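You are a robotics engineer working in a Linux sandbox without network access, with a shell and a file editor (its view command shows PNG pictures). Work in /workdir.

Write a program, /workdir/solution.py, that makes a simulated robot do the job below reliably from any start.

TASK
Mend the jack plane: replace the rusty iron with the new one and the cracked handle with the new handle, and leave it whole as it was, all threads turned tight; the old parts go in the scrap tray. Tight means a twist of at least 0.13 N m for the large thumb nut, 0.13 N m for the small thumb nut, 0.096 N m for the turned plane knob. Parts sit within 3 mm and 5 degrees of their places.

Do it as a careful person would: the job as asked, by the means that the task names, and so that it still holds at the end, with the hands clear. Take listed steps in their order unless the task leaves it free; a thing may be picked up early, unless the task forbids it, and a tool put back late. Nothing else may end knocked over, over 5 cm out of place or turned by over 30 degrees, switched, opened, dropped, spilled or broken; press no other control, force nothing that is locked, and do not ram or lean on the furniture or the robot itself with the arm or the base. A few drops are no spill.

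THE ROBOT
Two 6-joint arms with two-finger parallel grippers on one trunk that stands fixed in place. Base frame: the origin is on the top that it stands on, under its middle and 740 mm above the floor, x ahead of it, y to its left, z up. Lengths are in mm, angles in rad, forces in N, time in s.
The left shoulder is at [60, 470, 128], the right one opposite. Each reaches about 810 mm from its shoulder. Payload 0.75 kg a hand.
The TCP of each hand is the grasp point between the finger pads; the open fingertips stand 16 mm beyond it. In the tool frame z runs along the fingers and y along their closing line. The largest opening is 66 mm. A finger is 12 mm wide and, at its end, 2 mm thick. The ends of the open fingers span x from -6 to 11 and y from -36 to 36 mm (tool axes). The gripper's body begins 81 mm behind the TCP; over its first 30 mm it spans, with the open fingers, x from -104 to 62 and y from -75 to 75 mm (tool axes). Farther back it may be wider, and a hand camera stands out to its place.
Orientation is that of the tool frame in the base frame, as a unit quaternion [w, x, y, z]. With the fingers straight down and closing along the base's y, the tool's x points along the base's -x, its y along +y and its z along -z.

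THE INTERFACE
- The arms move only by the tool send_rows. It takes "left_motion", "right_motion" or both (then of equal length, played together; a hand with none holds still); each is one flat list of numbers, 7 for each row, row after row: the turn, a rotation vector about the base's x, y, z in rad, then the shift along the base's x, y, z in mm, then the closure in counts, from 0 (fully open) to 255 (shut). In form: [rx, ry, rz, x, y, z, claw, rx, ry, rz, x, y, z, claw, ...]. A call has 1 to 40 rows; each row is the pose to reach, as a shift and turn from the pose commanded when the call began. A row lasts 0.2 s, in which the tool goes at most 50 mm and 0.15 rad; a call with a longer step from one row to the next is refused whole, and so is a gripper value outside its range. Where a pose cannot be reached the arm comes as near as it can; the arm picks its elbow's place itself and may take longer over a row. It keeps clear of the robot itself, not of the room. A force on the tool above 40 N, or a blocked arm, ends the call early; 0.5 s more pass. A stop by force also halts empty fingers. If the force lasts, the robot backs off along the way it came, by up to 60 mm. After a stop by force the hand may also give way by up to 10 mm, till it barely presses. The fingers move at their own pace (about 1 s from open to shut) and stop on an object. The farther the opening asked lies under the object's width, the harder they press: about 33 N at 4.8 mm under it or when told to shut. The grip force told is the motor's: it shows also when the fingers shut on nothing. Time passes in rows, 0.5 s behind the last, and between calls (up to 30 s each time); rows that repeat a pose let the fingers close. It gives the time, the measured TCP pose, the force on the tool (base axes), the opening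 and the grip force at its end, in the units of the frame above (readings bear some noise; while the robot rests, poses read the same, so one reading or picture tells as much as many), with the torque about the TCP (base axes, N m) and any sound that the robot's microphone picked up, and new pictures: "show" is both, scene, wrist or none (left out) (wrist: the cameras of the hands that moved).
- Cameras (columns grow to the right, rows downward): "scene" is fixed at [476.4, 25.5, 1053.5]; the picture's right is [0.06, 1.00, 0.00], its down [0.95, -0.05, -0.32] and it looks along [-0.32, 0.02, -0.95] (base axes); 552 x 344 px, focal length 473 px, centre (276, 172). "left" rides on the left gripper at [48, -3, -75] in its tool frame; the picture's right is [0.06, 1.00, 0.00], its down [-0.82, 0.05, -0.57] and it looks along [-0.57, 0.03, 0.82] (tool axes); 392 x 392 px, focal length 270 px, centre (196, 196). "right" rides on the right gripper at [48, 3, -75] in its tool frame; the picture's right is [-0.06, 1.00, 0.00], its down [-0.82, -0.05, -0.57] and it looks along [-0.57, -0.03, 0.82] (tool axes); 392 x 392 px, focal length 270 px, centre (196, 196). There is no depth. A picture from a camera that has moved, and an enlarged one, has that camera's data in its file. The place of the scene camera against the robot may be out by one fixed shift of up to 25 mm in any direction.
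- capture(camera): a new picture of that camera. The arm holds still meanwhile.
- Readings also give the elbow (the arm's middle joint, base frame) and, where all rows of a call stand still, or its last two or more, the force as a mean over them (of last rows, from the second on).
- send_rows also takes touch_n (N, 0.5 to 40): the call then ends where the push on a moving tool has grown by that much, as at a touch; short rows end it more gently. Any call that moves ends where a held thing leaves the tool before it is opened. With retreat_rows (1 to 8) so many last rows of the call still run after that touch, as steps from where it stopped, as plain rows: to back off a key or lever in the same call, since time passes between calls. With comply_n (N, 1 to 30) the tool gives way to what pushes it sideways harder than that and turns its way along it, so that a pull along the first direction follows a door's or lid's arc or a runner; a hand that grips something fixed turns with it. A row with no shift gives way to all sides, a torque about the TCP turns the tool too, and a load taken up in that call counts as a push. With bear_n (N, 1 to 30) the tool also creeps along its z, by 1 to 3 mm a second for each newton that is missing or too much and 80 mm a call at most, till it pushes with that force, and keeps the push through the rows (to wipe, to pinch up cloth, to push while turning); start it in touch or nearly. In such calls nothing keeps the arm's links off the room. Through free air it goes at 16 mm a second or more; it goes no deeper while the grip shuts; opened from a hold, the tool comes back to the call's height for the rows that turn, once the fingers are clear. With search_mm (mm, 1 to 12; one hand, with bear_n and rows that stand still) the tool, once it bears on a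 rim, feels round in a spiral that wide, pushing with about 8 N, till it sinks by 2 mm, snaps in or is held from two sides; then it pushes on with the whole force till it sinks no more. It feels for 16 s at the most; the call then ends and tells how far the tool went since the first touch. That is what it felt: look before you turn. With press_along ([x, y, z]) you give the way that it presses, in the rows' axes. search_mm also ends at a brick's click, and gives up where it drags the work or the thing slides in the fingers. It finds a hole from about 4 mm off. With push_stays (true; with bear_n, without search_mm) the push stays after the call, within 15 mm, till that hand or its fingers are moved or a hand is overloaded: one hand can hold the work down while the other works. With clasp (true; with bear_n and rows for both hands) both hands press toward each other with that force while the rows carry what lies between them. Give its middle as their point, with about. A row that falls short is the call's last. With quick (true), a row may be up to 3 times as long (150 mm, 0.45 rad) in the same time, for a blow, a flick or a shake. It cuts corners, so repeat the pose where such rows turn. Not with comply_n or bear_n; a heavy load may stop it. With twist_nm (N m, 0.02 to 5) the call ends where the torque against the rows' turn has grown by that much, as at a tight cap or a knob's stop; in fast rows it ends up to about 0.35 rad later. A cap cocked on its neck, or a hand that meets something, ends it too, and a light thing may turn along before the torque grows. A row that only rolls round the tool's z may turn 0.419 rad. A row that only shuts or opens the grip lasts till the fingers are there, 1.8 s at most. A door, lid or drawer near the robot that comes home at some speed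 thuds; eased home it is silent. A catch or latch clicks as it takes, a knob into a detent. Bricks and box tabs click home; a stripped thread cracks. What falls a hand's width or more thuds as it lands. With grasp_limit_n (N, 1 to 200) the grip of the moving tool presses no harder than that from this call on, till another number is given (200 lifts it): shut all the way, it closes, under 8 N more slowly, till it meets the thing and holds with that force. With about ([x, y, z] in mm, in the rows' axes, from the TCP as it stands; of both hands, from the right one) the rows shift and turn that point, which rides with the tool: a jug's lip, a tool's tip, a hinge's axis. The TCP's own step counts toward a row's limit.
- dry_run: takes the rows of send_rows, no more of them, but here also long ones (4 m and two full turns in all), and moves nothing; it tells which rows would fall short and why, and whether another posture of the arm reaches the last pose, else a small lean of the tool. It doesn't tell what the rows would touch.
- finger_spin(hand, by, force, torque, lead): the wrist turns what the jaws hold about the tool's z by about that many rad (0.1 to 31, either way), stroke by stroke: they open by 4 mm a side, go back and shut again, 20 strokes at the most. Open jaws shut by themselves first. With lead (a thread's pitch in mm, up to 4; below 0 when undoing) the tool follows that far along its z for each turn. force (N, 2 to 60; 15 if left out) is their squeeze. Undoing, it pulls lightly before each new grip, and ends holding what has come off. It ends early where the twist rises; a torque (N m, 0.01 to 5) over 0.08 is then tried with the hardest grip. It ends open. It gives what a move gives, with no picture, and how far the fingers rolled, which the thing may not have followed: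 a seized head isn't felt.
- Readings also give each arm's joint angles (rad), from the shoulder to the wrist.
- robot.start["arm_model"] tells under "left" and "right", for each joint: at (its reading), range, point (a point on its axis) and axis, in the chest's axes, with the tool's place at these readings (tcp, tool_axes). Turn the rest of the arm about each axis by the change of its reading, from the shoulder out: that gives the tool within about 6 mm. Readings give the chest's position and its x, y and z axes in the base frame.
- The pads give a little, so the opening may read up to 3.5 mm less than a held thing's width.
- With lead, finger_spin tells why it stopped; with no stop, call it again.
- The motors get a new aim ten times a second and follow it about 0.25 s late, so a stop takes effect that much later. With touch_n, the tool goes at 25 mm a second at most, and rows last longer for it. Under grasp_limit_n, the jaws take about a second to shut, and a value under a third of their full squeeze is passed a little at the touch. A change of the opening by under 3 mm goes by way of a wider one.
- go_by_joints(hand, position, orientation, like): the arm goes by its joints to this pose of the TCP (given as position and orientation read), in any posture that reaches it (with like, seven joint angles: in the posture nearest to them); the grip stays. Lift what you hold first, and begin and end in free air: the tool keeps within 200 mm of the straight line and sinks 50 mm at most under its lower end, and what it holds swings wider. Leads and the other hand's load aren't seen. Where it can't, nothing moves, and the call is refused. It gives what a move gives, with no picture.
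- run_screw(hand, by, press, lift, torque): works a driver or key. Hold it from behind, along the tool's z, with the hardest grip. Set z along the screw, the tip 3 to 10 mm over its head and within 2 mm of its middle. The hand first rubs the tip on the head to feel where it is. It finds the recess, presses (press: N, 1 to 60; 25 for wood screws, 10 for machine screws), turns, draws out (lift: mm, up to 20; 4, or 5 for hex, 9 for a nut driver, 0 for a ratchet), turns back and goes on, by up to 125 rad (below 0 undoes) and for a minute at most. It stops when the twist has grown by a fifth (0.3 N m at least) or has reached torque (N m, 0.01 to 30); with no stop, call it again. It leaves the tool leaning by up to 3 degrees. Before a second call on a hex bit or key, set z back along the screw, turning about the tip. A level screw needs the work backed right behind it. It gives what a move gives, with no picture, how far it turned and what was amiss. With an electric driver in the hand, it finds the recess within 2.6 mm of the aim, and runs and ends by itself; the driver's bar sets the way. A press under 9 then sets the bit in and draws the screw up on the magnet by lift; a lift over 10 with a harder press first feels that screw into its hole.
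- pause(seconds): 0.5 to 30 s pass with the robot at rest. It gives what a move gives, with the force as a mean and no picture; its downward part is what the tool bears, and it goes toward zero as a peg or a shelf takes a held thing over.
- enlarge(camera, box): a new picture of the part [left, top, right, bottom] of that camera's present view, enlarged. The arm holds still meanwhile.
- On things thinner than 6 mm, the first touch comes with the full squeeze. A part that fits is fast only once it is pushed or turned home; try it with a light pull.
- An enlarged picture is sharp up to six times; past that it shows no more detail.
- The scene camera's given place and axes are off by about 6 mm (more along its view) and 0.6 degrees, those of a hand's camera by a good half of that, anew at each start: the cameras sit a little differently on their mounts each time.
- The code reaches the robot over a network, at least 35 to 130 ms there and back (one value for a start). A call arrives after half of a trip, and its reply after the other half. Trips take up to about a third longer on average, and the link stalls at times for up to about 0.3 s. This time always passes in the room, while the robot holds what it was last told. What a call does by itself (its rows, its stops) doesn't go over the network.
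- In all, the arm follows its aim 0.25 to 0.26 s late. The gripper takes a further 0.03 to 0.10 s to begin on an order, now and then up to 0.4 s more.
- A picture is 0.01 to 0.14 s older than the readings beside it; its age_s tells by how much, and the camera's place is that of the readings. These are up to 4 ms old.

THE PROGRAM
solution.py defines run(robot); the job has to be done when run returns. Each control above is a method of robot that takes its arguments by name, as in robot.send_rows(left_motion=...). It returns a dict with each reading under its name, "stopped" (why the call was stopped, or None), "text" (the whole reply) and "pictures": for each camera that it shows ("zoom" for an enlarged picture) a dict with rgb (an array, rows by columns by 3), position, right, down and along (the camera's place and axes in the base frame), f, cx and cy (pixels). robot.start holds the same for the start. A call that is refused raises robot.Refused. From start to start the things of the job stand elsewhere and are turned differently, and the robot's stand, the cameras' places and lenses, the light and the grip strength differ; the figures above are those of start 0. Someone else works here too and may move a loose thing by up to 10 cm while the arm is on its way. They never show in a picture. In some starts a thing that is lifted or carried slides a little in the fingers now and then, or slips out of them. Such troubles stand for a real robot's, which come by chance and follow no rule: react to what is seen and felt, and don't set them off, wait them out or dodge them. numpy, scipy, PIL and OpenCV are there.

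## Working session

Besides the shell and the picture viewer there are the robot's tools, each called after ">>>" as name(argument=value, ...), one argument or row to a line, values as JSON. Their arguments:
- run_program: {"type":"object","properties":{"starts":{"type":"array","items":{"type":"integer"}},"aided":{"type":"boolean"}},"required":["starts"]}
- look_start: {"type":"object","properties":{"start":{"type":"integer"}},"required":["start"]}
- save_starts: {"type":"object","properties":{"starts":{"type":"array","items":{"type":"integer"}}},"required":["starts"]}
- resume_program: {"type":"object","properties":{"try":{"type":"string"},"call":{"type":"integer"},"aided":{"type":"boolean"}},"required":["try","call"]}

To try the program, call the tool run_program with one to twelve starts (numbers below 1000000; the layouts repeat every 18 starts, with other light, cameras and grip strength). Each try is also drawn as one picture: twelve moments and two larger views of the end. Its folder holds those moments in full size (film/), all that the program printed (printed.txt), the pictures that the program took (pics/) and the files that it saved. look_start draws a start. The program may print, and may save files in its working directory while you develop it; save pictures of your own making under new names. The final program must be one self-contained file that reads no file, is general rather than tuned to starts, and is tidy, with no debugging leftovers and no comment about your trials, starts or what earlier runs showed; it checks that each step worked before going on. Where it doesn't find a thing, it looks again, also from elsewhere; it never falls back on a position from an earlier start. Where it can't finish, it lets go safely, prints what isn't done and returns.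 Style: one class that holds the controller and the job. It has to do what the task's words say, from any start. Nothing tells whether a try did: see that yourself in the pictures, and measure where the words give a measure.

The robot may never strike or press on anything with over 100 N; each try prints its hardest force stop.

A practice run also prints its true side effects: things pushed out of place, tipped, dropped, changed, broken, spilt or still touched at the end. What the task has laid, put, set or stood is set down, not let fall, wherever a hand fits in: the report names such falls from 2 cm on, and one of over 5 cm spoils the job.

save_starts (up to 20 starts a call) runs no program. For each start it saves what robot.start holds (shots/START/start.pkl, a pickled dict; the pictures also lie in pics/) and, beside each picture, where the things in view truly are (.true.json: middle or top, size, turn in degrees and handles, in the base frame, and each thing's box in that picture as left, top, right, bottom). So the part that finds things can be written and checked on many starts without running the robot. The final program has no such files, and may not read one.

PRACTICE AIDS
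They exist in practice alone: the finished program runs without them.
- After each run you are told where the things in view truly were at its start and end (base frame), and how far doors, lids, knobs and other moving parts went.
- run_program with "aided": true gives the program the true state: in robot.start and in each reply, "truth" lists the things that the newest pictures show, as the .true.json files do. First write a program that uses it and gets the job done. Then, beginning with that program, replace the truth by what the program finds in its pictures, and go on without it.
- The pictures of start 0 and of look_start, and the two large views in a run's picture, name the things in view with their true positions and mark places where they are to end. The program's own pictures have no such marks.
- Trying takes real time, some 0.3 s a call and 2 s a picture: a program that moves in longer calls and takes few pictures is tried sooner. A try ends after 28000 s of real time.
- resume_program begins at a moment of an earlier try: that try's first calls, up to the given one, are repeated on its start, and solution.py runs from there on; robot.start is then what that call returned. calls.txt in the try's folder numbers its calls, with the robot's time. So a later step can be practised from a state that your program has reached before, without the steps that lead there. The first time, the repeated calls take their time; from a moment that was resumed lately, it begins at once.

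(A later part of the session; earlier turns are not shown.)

View /tmp/m.png

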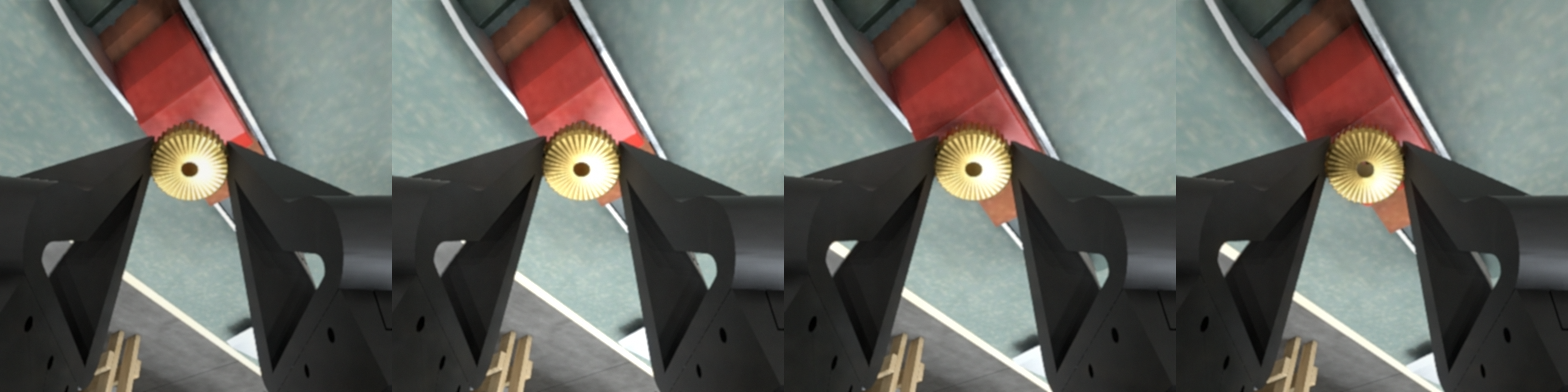

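```bash
cd /workdir && cat build.sh && wc -l src/*.py && cat src/0_head.py src/a_geom.py
```

```text
#!/bin/bash
# build.sh [dev files...]: concatenates the sources; extra files are appended for development
cd /workdir; cat src/0_head.py src/a_geom.py src/b_parts.py $(ls src/c_find.py 2>/dev/null) src/d_job.py "$@" > solution.py; python3 -m py_compile solution.py && wc -l solution.py
   15 src/0_head.py
  272 src/a_geom.py
  199 src/b_parts.py
   20 src/c_find.py
  272 src/d_job.py
   45 src/x_dbg.py
   30 src/x_exp1.py
   40 src/x_exp2.py
   31 src/x_exp3.py
   62 src/x_exp4.py
  986 total
"""Mends the jack plane: new iron, new handle, all threads tight, the old parts in the scrap tray."""
from itertools import accumulate, product

import cv2
import numpy as np
from numpy.linalg import inv, norm
from scipy.spatial import Delaunay
from scipy.spatial.transform import Rotation

PLAIN, RED, WOOD, BRASS, GREY, RUST, STEEL, HOLE, MAT, DARK = range(10)
EDGE_SLACK = 2.5
FINGERTIP = 16.0
HANDS = ("left", "right")


# --------------------------------------------------------------------------- poses
def pose(shift=(0, 0, 0), yaw=0.0, pitch=0.0, roll=0.0):
    """A 4 x 4 pose from a shift (mm) and turns about z, y and x (degrees)."""
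    out = np.eye(4)
    out[:3, :3] = Rotation.from_euler("ZYX", [yaw, pitch, roll], degrees=True).as_matrix()
    out[:3, 3] = shift
    return out


def nudge(step):
    """The pose for a rotation vector followed by a shift (six numbers)."""
    out = np.eye(4)
    out[:3, :3] = Rotation.from_rotvec(step[:3]).as_matrix()
    out[:3, 3] = step[3:]
    return out


def turn_of(matrix):
    return Rotation.from_matrix(matrix[:3, :3]).as_rotvec()


def step_of(matrix):
    return np.r_[turn_of(matrix), matrix[:3, 3]]


def moved(matrix, points):
    return np.asarray(points, float) @ matrix[:3, :3].T + matrix[:3, 3]


def unit(vectors):
    vectors = np.asarray(vectors, float)
    return vectors / (norm(vectors, axis=-1, keepdims=True) + 1e-12)


def heading(matrix):
    return np.degrees(np.arctan2(matrix[1, 0], matrix[0, 0]))


# --------------------------------------------------------------------------- meshes
def loft(rings, tone, crease=32.0):
    """A solid through rings of equally many points: its edges, their faces' normals, its triangles."""
    rings = np.asarray(rings, float)
    ahead = np.roll(rings, -1, axis=1)
    sides = unit(np.cross(ahead[1:] - rings[:-1], rings[1:] - ahead[:-1]))
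    ends = unit(np.cross(rings, ahead).sum(axis=1))
    count = rings.shape[1]
    faces = np.concatenate([np.tile(-ends[0], (1, count, 1)), sides, np.tile(ends[-1], (1, count, 1))])
    if ends[0] @ (rings[-1].mean(axis=0) - rings[0].mean(axis=0)) < 0:
        faces = -faces
    triangles = [np.stack([rings[:-1], ahead[:-1], ahead[1:]], axis=2).reshape(-1, 3, 3),
                 np.stack([rings[:-1], ahead[1:], rings[1:]], axis=2).reshape(-1, 3, 3)]
    facing = [faces[1:-1].reshape(-1, 3)] * 2
    for ring, face in ((rings[0], faces[0, 0]), (rings[-1], faces[-1, 0])):
        flat = np.delete(ring, np.argmax(abs(face)), axis=1).astype(np.float32)
        inner = [t for t in Delaunay(flat, qhull_options="QJ").simplices
                 if cv2.pointPolygonTest(flat, tuple(map(float, flat[t].mean(axis=0))), False) > 0]
        triangles.append(ring[np.array(inner)])
        facing.append(np.tile(face, (len(inner), 1)))

    def both(round_it, along_it):
        return np.concatenate([round_it.reshape(-1, 3), along_it.reshape(-1, 3)])

    one, two = both(faces[:-1], np.roll(faces[1:-1], 1, axis=1)), both(faces[1:], faces[1:-1])
    return {"a": both(rings, rings[:-1]), "b": both(ahead, rings[1:]), "one": one, "two": two,
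            "sharp": (one * two).sum(axis=1) < np.cos(np.radians(crease)), "tone": np.full(len(one), tone),
            "triangles": np.concatenate(triangles), "facing": np.concatenate(facing),
            "paint": np.full(sum(map(len, triangles)), tone)}


def prism(profile, left, right, tone, fillet=0.0):
    """An (x, z) profile drawn out along y, its edges rounded by the fillet."""
    profile = np.asarray(profile, float)
    if not fillet:
        return loft([np.insert(profile, 1, y, axis=1) for y in (left, right)], tone)
    before, after = unit(profile - np.roll(profile, 1, axis=0)), unit(np.roll(profile, -1, axis=0) - profile)
    profile = np.stack([profile - fillet * before, profile + fillet * (after - before) / 4,
                        profile + fillet * after], axis=1).reshape(-1, 2)
    inward = unit(np.roll(profile, -1, axis=0) - np.roll(profile, 1, axis=0)) @ [[0, 1], [-1, 0]]
    inward *= np.sign(cv2.contourArea(profile.astype(np.float32), True))
    steps = ((0.8, left), (0.25, left + 0.3 * fillet), (0, left + fillet),
             (0, right - fillet), (0.25, right - 0.3 * fillet), (0.8, right))
    return loft([np.insert(profile + inset * fillet * inward, 1, y, axis=1) for inset, y in steps], tone, 179)


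def block(x, y, z, tone):
    return prism([(x[0], z[0]), (x[1], z[0]), (x[1], z[1]), (x[0], z[1])], y[0], y[1], tone)


def circle(radius, z, count=24):
    angles = np.arange(count) * 2 * np.pi / count
    radius = radius * 2 / (1 + np.cos(np.pi / count))
    return np.stack([radius * np.cos(angles), radius * np.sin(angles), np.full(count, z)], axis=1)


def lathe(profile, tone, count=24, crease=60.0):
    """A (radius, z) profile turned about z."""
    return loft([circle(radius, z, count) for radius, z in profile], tone, crease)


def mark(points, normal, tone):
    """A closed line drawn on a face."""
    points = np.asarray(points, float)
    normals = np.tile(np.asarray(normal, float), (len(points), 1))
    return {"a": points, "b": np.roll(points, -1, axis=0), "one": normals, "two": normals,
            "sharp": np.ones(len(points), bool), "tone": np.full(len(points), tone),
            "triangles": np.zeros((0, 3, 3)), "facing": np.zeros((0, 3)), "paint": np.zeros(0, int)}


def placed(mesh, matrix):
    out = dict(mesh)
    for key in ("a", "b", "triangles"):
        out[key] = moved(matrix, mesh[key])
    for key in ("one", "two", "facing"):
        out[key] = mesh[key] @ matrix[:3, :3].T
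    return out


def joined(*meshes):
    return {key: np.concatenate([mesh[key] for mesh in meshes]) for key in meshes[0]}


def skin(mesh, spacing):
    """Points strewn over the mesh about so far apart, with their normals and tones."""
    first, second, third = mesh["triangles"].transpose(1, 0, 2)
    areas = np.cumsum(norm(np.cross(second - first, third - first), axis=1) / 2)
    which = np.searchsorted(areas, np.arange(0.5, areas[-1] / spacing ** 2) * spacing ** 2 % areas[-1])
    shares = np.arange(len(which))[:, None] * [0.754878, 0.569840] % 1
    shares = np.where(shares.sum(axis=1, keepdims=True) > 1, 1 - shares, shares)
    points = first[which] + shares[:, :1] * (second - first)[which] + shares[:, 1:] * (third - first)[which]
    return {"points": points, "facing": mesh["facing"][which], "paint": mesh["paint"][which]}


# --------------------------------------------------------------------------- pictures
def camera_pose(picture):
    out = np.eye(4)
    axes = np.array([picture["right"], picture["down"], picture["along"]], float).T
    out[:3, :3] = Rotation.from_matrix(axes).as_matrix()
    out[:3, 3] = picture["position"]
    return out


def pixels(picture, points):
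    """Columns and rows of points given in the camera's frame."""
    depth = np.maximum(points[..., 2:], 1.0)
    return points[..., :2] / depth * picture["f"] + [picture["cx"] - 0.5, picture["cy"] - 0.5]


def within(picture, places, margin=2):
    rows, columns = picture["rgb"].shape[:2]
    return ((places >= margin) & (places <= [columns - 1 - margin, rows - 1 - margin])).all(axis=-1)


def sampled(image, places):
    flat = places.reshape(len(places), -1, 2).astype(np.float32)
    values = cv2.remap(image, flat, None, cv2.INTER_LINEAR, borderMode=cv2.BORDER_REPLICATE)
    return values.reshape(places.shape[:-1] + image.shape[2:])


def hidden(points, mesh, slack=0.4):
    """Which points lie behind the mesh; both are given in the camera's frame."""
    corners = mesh["triangles"][(mesh["facing"] * mesh["triangles"][:, 0]).sum(axis=1) < 0]
    corners = corners[abs(np.linalg.det(corners)) > 1e-3]
    if not len(corners) or not len(points):
        return np.zeros(len(points), bool)
    weights = np.linalg.inv(corners).astype(np.float32)
    a, b, c = (points.astype(np.float32) @ weights[:, :, k].T for k in range(3))
    behind = a + b + c > 1 + slack / np.maximum(points[:, 2:], 1)
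    return ((a >= 0) & (b >= 0) & (c >= 0) & behind).any(axis=1)


def outline(picture, mesh, view, cover=None, spacing=4.0, most=900):
    """Points on the edges of the mesh that the picture shows, with the edges' numbers and normals in it."""
    seen = placed(mesh, view)
    one, two = (seen["one"] * seen["a"]).sum(axis=1) < 0, (seen["two"] * seen["a"]).sum(axis=1) < 0
    edges = np.flatnonzero((one != two) | (mesh["sharp"] & one))
    a, b = seen["a"][edges], seen["b"][edges]
    depth = np.maximum((a[:, 2] + b[:, 2]) / 2, 60)
    lengths = norm(np.cross(b - a, unit(a + b)), axis=1) * picture["f"] / depth
    ends = np.cumsum(lengths)
    along = np.arange(spacing / 2, ends[-1], spacing)
    which = np.searchsorted(ends, along)
    share = 1 - (ends[which] - along) / lengths[which]
    points = a[which] + share[:, None] * (b - a)[which]
    keep = np.flatnonzero((points[:, 2] > 20) & within(picture, pixels(picture, points)))
    keep = keep[::1 + len(keep) // (2 * most)]
    keep = keep[~hidden(points[keep], seen if cover is None else joined(seen, cover))]
    which, share, points = which[keep], share[keep], points[keep]
    places = pixels(picture, points)
    normals = unit(pixels(picture, points + 0.1 * unit(b - a)[which]) - places) @ [[0, 1], [-1, 0]]
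    outward = pixels(picture, points + 0.1 * unit(seen["one"] + seen["two"])[edges[which]]) - places
    normals *= np.where((normals * outward).sum(axis=1) < 0, -1, 1)[:, None]
    return {"points": points, "places": places, "normals": normals, "edges": edges[which], "share": share,
            "rim": (one != two)[edges[which]]}


def edge_peaks(picture, line, reach):
    """Colour steps across an outline within so many pixels: their offsets and weights."""
    if "soft" not in picture:
        picture["soft"] = cv2.GaussianBlur(np.sqrt(picture["rgb"].astype(np.float32) * 255), (0, 0), 0.7)
    offsets = np.arange(-np.ceil(reach) - 2, np.ceil(reach) + 3)
    across = line["places"][:, None] + offsets[None, :, None] * line["normals"][:, None]
    aside = (line["normals"] @ [[0, 1], [-1, 0]])[:, None] * 1.5
    colours = sum(sampled(picture["soft"], across + k * aside) for k in (-1, 0, 1)) / 3
    slope = norm(colours[:, 2:] - colours[:, :-2], axis=2) / 2
    low, middle, high = slope[:, :-2], slope[:, 1:-1], slope[:, 2:]
    peak = (middle >= low) & (middle > high) & within(picture, across[:, 2:-2], 1)
    place = offsets[2:-2] + 0.5 * (low - high) / np.minimum(low - 2 * middle + high, -1e-3) * peak
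    return place, peak * np.clip((middle - 2.5) / 9, 0, 1) * (0.6 + 0.4 * middle / (middle.max(axis=1)[:, None] + 1e-6))


def edge_slopes(picture, line, view):
    """How far each outline point moves along its normal for a small step of the mesh in its own frame."""
    points, normals = line["points"], line["normals"]
    pull = np.c_[normals, -(normals * points[:, :2]).sum(axis=1) / points[:, 2]] * picture["f"] / points[:, 2:]
    pull = pull @ view[:3, :3]
    return np.c_[np.cross(moved(inv(view), points), pull), pull]


def fit_edges(pictures, mesh, view, spread, cover=None, reaches=(8, 4, 2), centre=None):
    """Lays the mesh on the edges in pictures taken from one place.

    view is the mesh's pose in the camera's frame, spread the covariance of its step from centre and
    reaches the search widths in pixels of the first picture. Gives the view, the share of outline that
    found an edge and the view's covariance."""
    centre = view if centre is None else centre
    prior, share, stiffness = inv(spread), 0.0, inv(spread)
    for reach in reaches:
        sets = []
        for picture in pictures:
            line = outline(picture, mesh, view, cover)
            zoom = picture["f"] / pictures[0]["f"]
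            if len(line["points"]) > 5:
                sets.append((edge_slopes(picture, line, view), *edge_peaks(picture, line, reach * zoom), zoom))
        if not sets:
            return view, 0.0, spread
        start, step = step_of(inv(centre) @ view), np.zeros(6)
        for width in np.geomspace(reach / 2, reach / 4, 6):
            stiffness, push, found = prior.copy(), -prior @ (start + step), []
            for slopes, offsets, weights, zoom in sets:
                sigma = max(width * zoom, 0.7)
                misses = offsets - (slopes @ step)[:, None]
                likely = weights * np.exp(-0.5 * (misses / sigma) ** 2)
                total = likely.sum(axis=1)
                trust = total / (total + 0.15)
                scale = trust / (EDGE_SLACK * sigma) ** 2
                stiffness += slopes.T @ (slopes * scale[:, None])
                push += slopes.T @ (scale * (likely * misses).sum(axis=1) / (total + 1e-9))
                found.append(total > 0.15)
            step += np.linalg.solve(stiffness, push)
            share = np.concatenate(found).mean()
        view = view @ nudge(step)
    return view, share, inv(stiffness)


def camera_spread(view, degrees, mm):
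    """The covariance of a mesh's step, for a camera that is unsure by so much about its own axes."""
    slopes = np.transpose([step_of(inv(view) @ nudge(step) @ view) for step in np.eye(6) * 1e-4]) / 1e-4
    return slopes @ np.diag(np.r_[np.radians(degrees) * np.ones(3), mm * np.ones(3)] ** 2) @ slopes.T


def best_fit(picture, mesh, centre, spread, cover=None, starts=1):
    """The best of so many fits that begin round the centre, each searching as widely as the spread asks."""
    line = outline(picture, mesh, centre, cover)
    if len(line["points"]) < 20:
        return centre, 0.0, spread
    slopes = edge_slopes(picture, line, centre)
    doubt = np.sqrt(np.percentile(((slopes @ spread) * slopes).sum(axis=1), 80))
    reaches = [reach for reach in (16, 8) if reach < 4 * doubt] + [4, 2]
    steps = np.random.default_rng(0).multivariate_normal(np.zeros(6), spread, starts)
    steps[0] = 0
    return max((fit_edges([picture], mesh, centre @ nudge(step), spread, cover, reaches, centre) for step in steps),
               key=lambda fit: fit[1])
```

```bash
cd /workdir && cat src/b_parts.py src/c_find.py
```

```text
# --------------------------------------------------------------------------- the things (mm)
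UP = (0, 0, 1)
STUD, ROD, KNOB, RAMP = -16.3, 97.7, -120.3, 12.0


def body_mesh():
    """The bare plane: its origin is the middle of the sole, and x runs from the toe to the heel."""
    wall = [(-150, 0), (150, 0), (150, 7.6), (13.3, 10.3), (-14.6, 21.1), (-41.1, 26.3), (-60.2, 26.3),
            (-80.6, 22.1), (-105.4, 10.1), (-150, 7.1)]
    return joined(prism(wall, 24.6, 28, STEEL), prism(wall, -28, -24.6, STEEL),
                  block((-150, 150), (-24.6, 24.6), (0, 5.6), PLAIN),
                  prism([(-51, 5.6), (20.3, 5.6), (20.3, 21.3), (-51, 6.2)], -24.5, 24.5, PLAIN),
                  placed(lathe([(3, 12), (3, 53)], PLAIN, 12), pose((STUD, 0, 0))),
                  placed(lathe([(3, 6), (3, 108)], PLAIN, 12), pose((ROD, 0, 0))))


def knob_mesh():
    return lathe([(14, 0), (13.9, 3), (10.1, 10), (9.3, 14), (11, 20), (18.7, 32), (20.15, 38), (17.5, 46),
                  (10.7, 50), (5, 51)], WOOD, 32)


def iron_mesh(tone):
    blade = prism([(-60, -2), (60, -2), (60, 2), (-51, 2), (-60, -1.7)], -23.7, 23.7, tone)
    return joined(blade, mark(circle(4, 2.05), UP, HOLE), mark([(-51, -23.7, 2.02), (-51, 23.7, 2.02)], UP, PLAIN))


def cap_mesh():
    mesh = prism([(-42.7, -9.6), (29.7, 6.5), (30.1, 16.8), (17.9, 24.2), (-14.5, 24.4), (-29.9, 11.3),
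                  (-42.8, -6.3)], -21.85, 21.85, RED)
    mesh["sharp"][:] = True
    return joined(mesh, mark(circle(4, 24.5), UP, HOLE))


def nut_mesh(radius, collar):
    return joined(lathe([(collar, 0), (collar, 4.2)], BRASS),
                  lathe([(radius, 4.2), (radius, 12.6), (radius - 0.7, 13.5)], BRASS),
                  mark(circle(3.1, 13.55), UP, HOLE))


def handle_mesh(tone):
    profile = [(-39.4, 0), (39, 0), (40.1, 8), (28.5, 15.8), (14.5, 71.4), (15.8, 79.6), (28.1, 87.2), (29.1, 93.4),
               (-17.2, 94.1), (-23.2, 85.8), (-21.9, 68.4), (-11.7, 25.7), (-19.5, 15.1), (-39, 11.6)]
    return joined(prism(profile, -11.9, 11.9, tone, 1.1), mark(circle(4, 94), UP, HOLE))


def rest_mesh():
    """The rest, in the frame of the iron that lies on it."""
    return joined(block((-39, -31), (-25, 85), (-14, -2), GREY), block((31, 39), (-25, 85), (-14, -2), GREY))


def tray_mesh():
    walls = [block((-85, 85), (y - 1.5, y + 1.5), (4, 28), GREY) for y in (-108.5, 108.5)]
    walls += [block((x - 1.5, x + 1.5), (-107, 107), (4, 28), GREY) for x in (-83.5, 83.5)]
    return joined(block((-85, 85), (-110, 110), (0, 4), GREY), *walls)


def stand_mesh():
    """The robot's trunk and the feet of its arms."""
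    trunk = loft([circle(radius, z) + (x, 0, 0) for radius, x, z in
                  ((44, 0, 0), (44, 0, 45), (36, 0, 46), (36, 0, 100), (19, -4, 101), (19, -105, 500))], DARK)
    foot = lathe([(105, 0), (105, 22), (65, 23), (65, 90), (50, 170)], DARK)
    return joined(trunk, placed(foot, pose((60, 470, 0))), placed(foot, pose((60, -470, 0))))


def finger_mesh(opening):
    sections = ((15.2, 8.4, -1.5, 0, 1.8), (0, 11.4, -6.9, 1.44, 8.6), (-30, 17.4, -17.8, 4.4, 21.8),
                (-50, 21, -25, 6.4, 31))
    return joined(*[loft([[(x, side * (opening / 2 + y), z) for x, y in ((near, inner), (far, inner), (far, outer),
                                                                          (near, outer))]
                          for z, near, far, inner, outer in sections], DARK, 179) for side in (1, -1)])


def gripping(shift, yaw=0.0, lean=0.0):
    """The tool's pose with its fingertips at a point: straight down, then leant about the closing line."""
    return pose(shift, yaw, lean) @ np.diag([-1.0, 1, -1, 1]) @ pose((0, 0, -FINGERTIP))


def grips_across(shift, leans):
    """Grips that close along the part's y, with the camera on either side, and what speaks against each."""
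    return [(gripping(shift, yaw, lean if yaw == 0 else -lean), cost) for lean, cost in leans for yaw in (0, 180)]


def grips_round(height):
    return [(gripping((0, 0, height), yaw), 0.0) for yaw in range(0, 360, 20)]


IRON_SEAT = pose((STUD - 0.4, 0, 15.5), 0, -RAMP)
HANDLE_GRIPS = grips_across((0, 0, 66), ((0, 0), (20, 0.6), (-20, 0.6)))
PARTS = {
    "large nut": {"mesh": nut_mesh(14.8, 9.2), "seat": pose((STUD, 0, 43)), "lying": pose(), "width": 29.6,
                  "grips": grips_round(2.5), "lift": 30, "torque": 0.13},
    "small nut": {"mesh": nut_mesh(11, 8.2), "seat": pose((ROD, 0, 100)), "lying": pose(), "width": 22,
                  "grips": grips_round(2.5), "lift": 30, "torque": 0.13},
    "knob": {"mesh": knob_mesh(), "seat": pose((KNOB, 0, 6)), "width": 40, "grips": grips_round(32), "lift": 30,
             "torque": 0.096},
    "cap": {"mesh": cap_mesh(), "seat": pose((STUD, 0, 17.8)), "lying": pose((0, 0, 0.1), 0, 12.5), "width": 43.7,
            "grips": grips_across((-2, 0, 11), ((0, 0),)), "lift": 55},
    "rusty iron": {"mesh": iron_mesh(RUST), "seat": IRON_SEAT, "lying": pose((0, 0, 2)), "width": 47.4,
                   "grips": grips_across((46, 0, -4), ((0, 0), (-12, 0.3))), "lift": 60},
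    "new iron": {"mesh": iron_mesh(STEEL), "seat": IRON_SEAT, "lying": pose((0, 0, 2)), "width": 47.4,
                 "grips": grips_across((48, 0, -5), ((0, 0), (-12, 0.3))), "lift": 60},
    "cracked handle": {"mesh": handle_mesh(GREY), "seat": pose((ROD, 0, 6)), "lying": pose(), "width": 23.8,
                       "grips": HANDLE_GRIPS, "lift": 115},
    "new handle": {"mesh": handle_mesh(WOOD), "seat": pose((ROD, 0, 6)), "lying": pose(), "width": 23.8,
                   "grips": HANDLE_GRIPS, "lift": 115},
}
MESHES = {"plane": body_mesh(), "tray": tray_mesh(), "rest": rest_mesh(), "stand": stand_mesh(),
          **{name: part["mesh"] for name, part in PARTS.items()}}
SKINS = {name: skin(mesh, 12.0 if name == "stand" else 4.0) for name, mesh in MESHES.items()}


# --------------------------------------------------------------------------- the arms
def chain_of(model, chest):
    """The six turning joints of an arm, in the base frame."""
    used = [k for k, axis in enumerate(model["axis"]) if norm(axis) > 0.5]
    axes = unit(np.array(model["axis"])[used])
    tool = pose(np.add(model["tcp"], chest))
    tool[:3, :3] = Rotation.from_matrix(np.transpose(model["tool_axes"])).as_matrix()
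    return {"used": used, "at": np.array(model["at"])[used], "range": np.array(model["range"])[used], "tool": tool,
            "points": np.array(model["point"])[used] + chest, "axes": axes,
            "cross": np.cross(np.eye(3), axes[:, None])}


def forward(chain, joints):
    """The tool's pose, and how it turns and shifts with each joint."""
    angles = (joints - chain["at"])[:, None, None]
    turns = np.eye(3) + np.sin(angles) * chain["cross"] + (1 - np.cos(angles)) * (chain["cross"] @ chain["cross"])
    links = np.tile(np.eye(4), (6, 1, 1))
    links[:, :3, :3], links[:, :3, 3] = turns, chain["points"] - np.einsum("kij,kj->ki", turns, chain["points"])
    frames = np.array(list(accumulate(links, np.matmul)))
    tool = frames[-1] @ chain["tool"]
    axes = np.einsum("kij,kj->ki", frames[:, :3, :3], chain["axes"])
    points = np.einsum("kij,kj->ki", frames[:, :3, :3], chain["points"]) + frames[:, :3, 3]
    return tool, np.c_[axes, np.cross(axes, tool[:3, 3] - points)].T


def bent(chain, joints, errors):
    """The tool's true pose, given the errors: joint offsets, sag, the tool's seat and the shoulder's place."""
    slopes = forward(chain, joints)[1]
    tool = forward(chain, joints + errors[:6] + errors[6:12] * slopes[5] / 400)[0] @ nudge(errors[12:18])
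    tool[:3, 3] += errors[18:]
    return tool, slopes


def gap(start, end):
    """The turn and the shift, in base axes, that lead from one pose to another."""
    return np.r_[turn_of(end[:3, :3] @ start[:3, :3].T), end[:3, 3] - start[:3, 3]]


def backward(chain, goal, errors, near=None):
    """The joint angles that bring the tool to the goal, or None."""
    out = goal[:3, 3] - 200 * goal[:3, 2] - chain["points"][1]
    if not 150 < norm(out) < 596:
        return None
    if near is None:
        joints = np.array([-np.arctan2(out[1], out[0]), 0.2, 1.5, 0, 1.4, 0])
        joints[5] = -np.radians(heading(inv(forward(chain, joints)[0]) @ goal))
    else:
        joints = np.array(near)
    for _ in range(25):
        tool, slopes = bent(chain, joints, errors)
        step = np.linalg.solve(slopes, gap(tool, goal))
        joints += step / max(1, abs(step).max() / 0.6)
        if abs(step).max() < 1e-4:
            joints[5] = (joints[5] + np.pi) % (2 * np.pi) - np.pi
            inside = (joints > chain["range"][:, 0] + 0.03) & (joints < chain["range"][:, 1] - 0.03)
            return joints if inside.all() and joints[4] > 0.3 else None
    return None


def friction(chain, joints):
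    """How far the aim must lead each joint to move it down (first row) or up (second row)."""
    reach = abs(forward(chain, joints)[1][5, 1])
    return np.array([[-3.5, -5 - 0.078 * reach, -11.5, -1.5, -2.2, -3], [3, -5, 0, 1.5, 2.2, 3]]) / 1000


def quietest_step(slopes, miss):
    """The step of some of the joints that leaves the least miss, given that each moved joint scatters."""
    steps = [np.linalg.lstsq(slopes * chosen, miss, rcond=None)[0] * chosen
             for chosen in np.array(list(product((0, 1), repeat=6)))[1:]]
    scatter = (0.0016 * norm(slopes, axis=0)) ** 2
    return min(steps, key=lambda step: norm(slopes @ step - miss) ** 2 + scatter @ (step != 0))


def hand_gaps(points, opening):
    """The least distance of points, given in the tool's frame, from the fingers and from the rest of the hand."""
    x, y, z = points[:, 0], abs(points[:, 1]), points[:, 2]
    back = FINGERTIP - z
    fingers = np.max([-back, -81 - z, opening / 2 - y, 0.92 * (y - opening / 2 - 2.5 - 0.42 * back),
                      x - 9 - 0.19 * back, 0.94 * (-x - 3 - 0.34 * back)], axis=0)
    body = min(box_gap(points, (-104, -75, -230), (62, 75, -81)), box_gap(points, (28, -24, -120), (76, 24, -64)))
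    return fingers.min(initial=99), body


def box_gap(points, low, high):
    beyond = np.maximum(np.subtract(low, points), np.subtract(points, high))
    return (norm(np.maximum(beyond, 0), axis=1) + np.minimum(beyond.max(axis=1), 0)).min(initial=99)


# --------------------------------------------------------------------------- finding things
def fit_mount(shots, mount):
    """The camera's pose on the tool that best explains pictures of the fingers at known openings."""
    sets, centre, best = [], inv(mount), (mount, 0.0)
    for picture, opening in shots:
        mesh = finger_mesh(opening)
        tips = np.minimum(mesh["a"][:, 2], mesh["b"][:, 2]) > -31
        mesh.update({key: mesh[key][tips] for key in ("a", "b", "one", "two", "sharp", "tone")})
        sets.append((dict(picture, rgb=picture["rgb"][:round(picture["cy"] + 0.24 * picture["f"])]), mesh))
    for shift in product((0, -3, 3), (0, -3, 3), (0, -6, 6)):
        view, spread, shares = pose(shift) @ centre, camera_spread(centre, 0.35, (2.5, 2.5, 5)), []
        for picture, mesh in sets:
            view, share, spread = fit_edges([picture], mesh, view, spread, None, (8, 4, 2), None if shares else centre)
            shares.append(share)
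        best = max(best, (inv(view), np.mean(shares)), key=lambda fit: fit[1])
        if best[1] > 0.97:
            break
    return best
```

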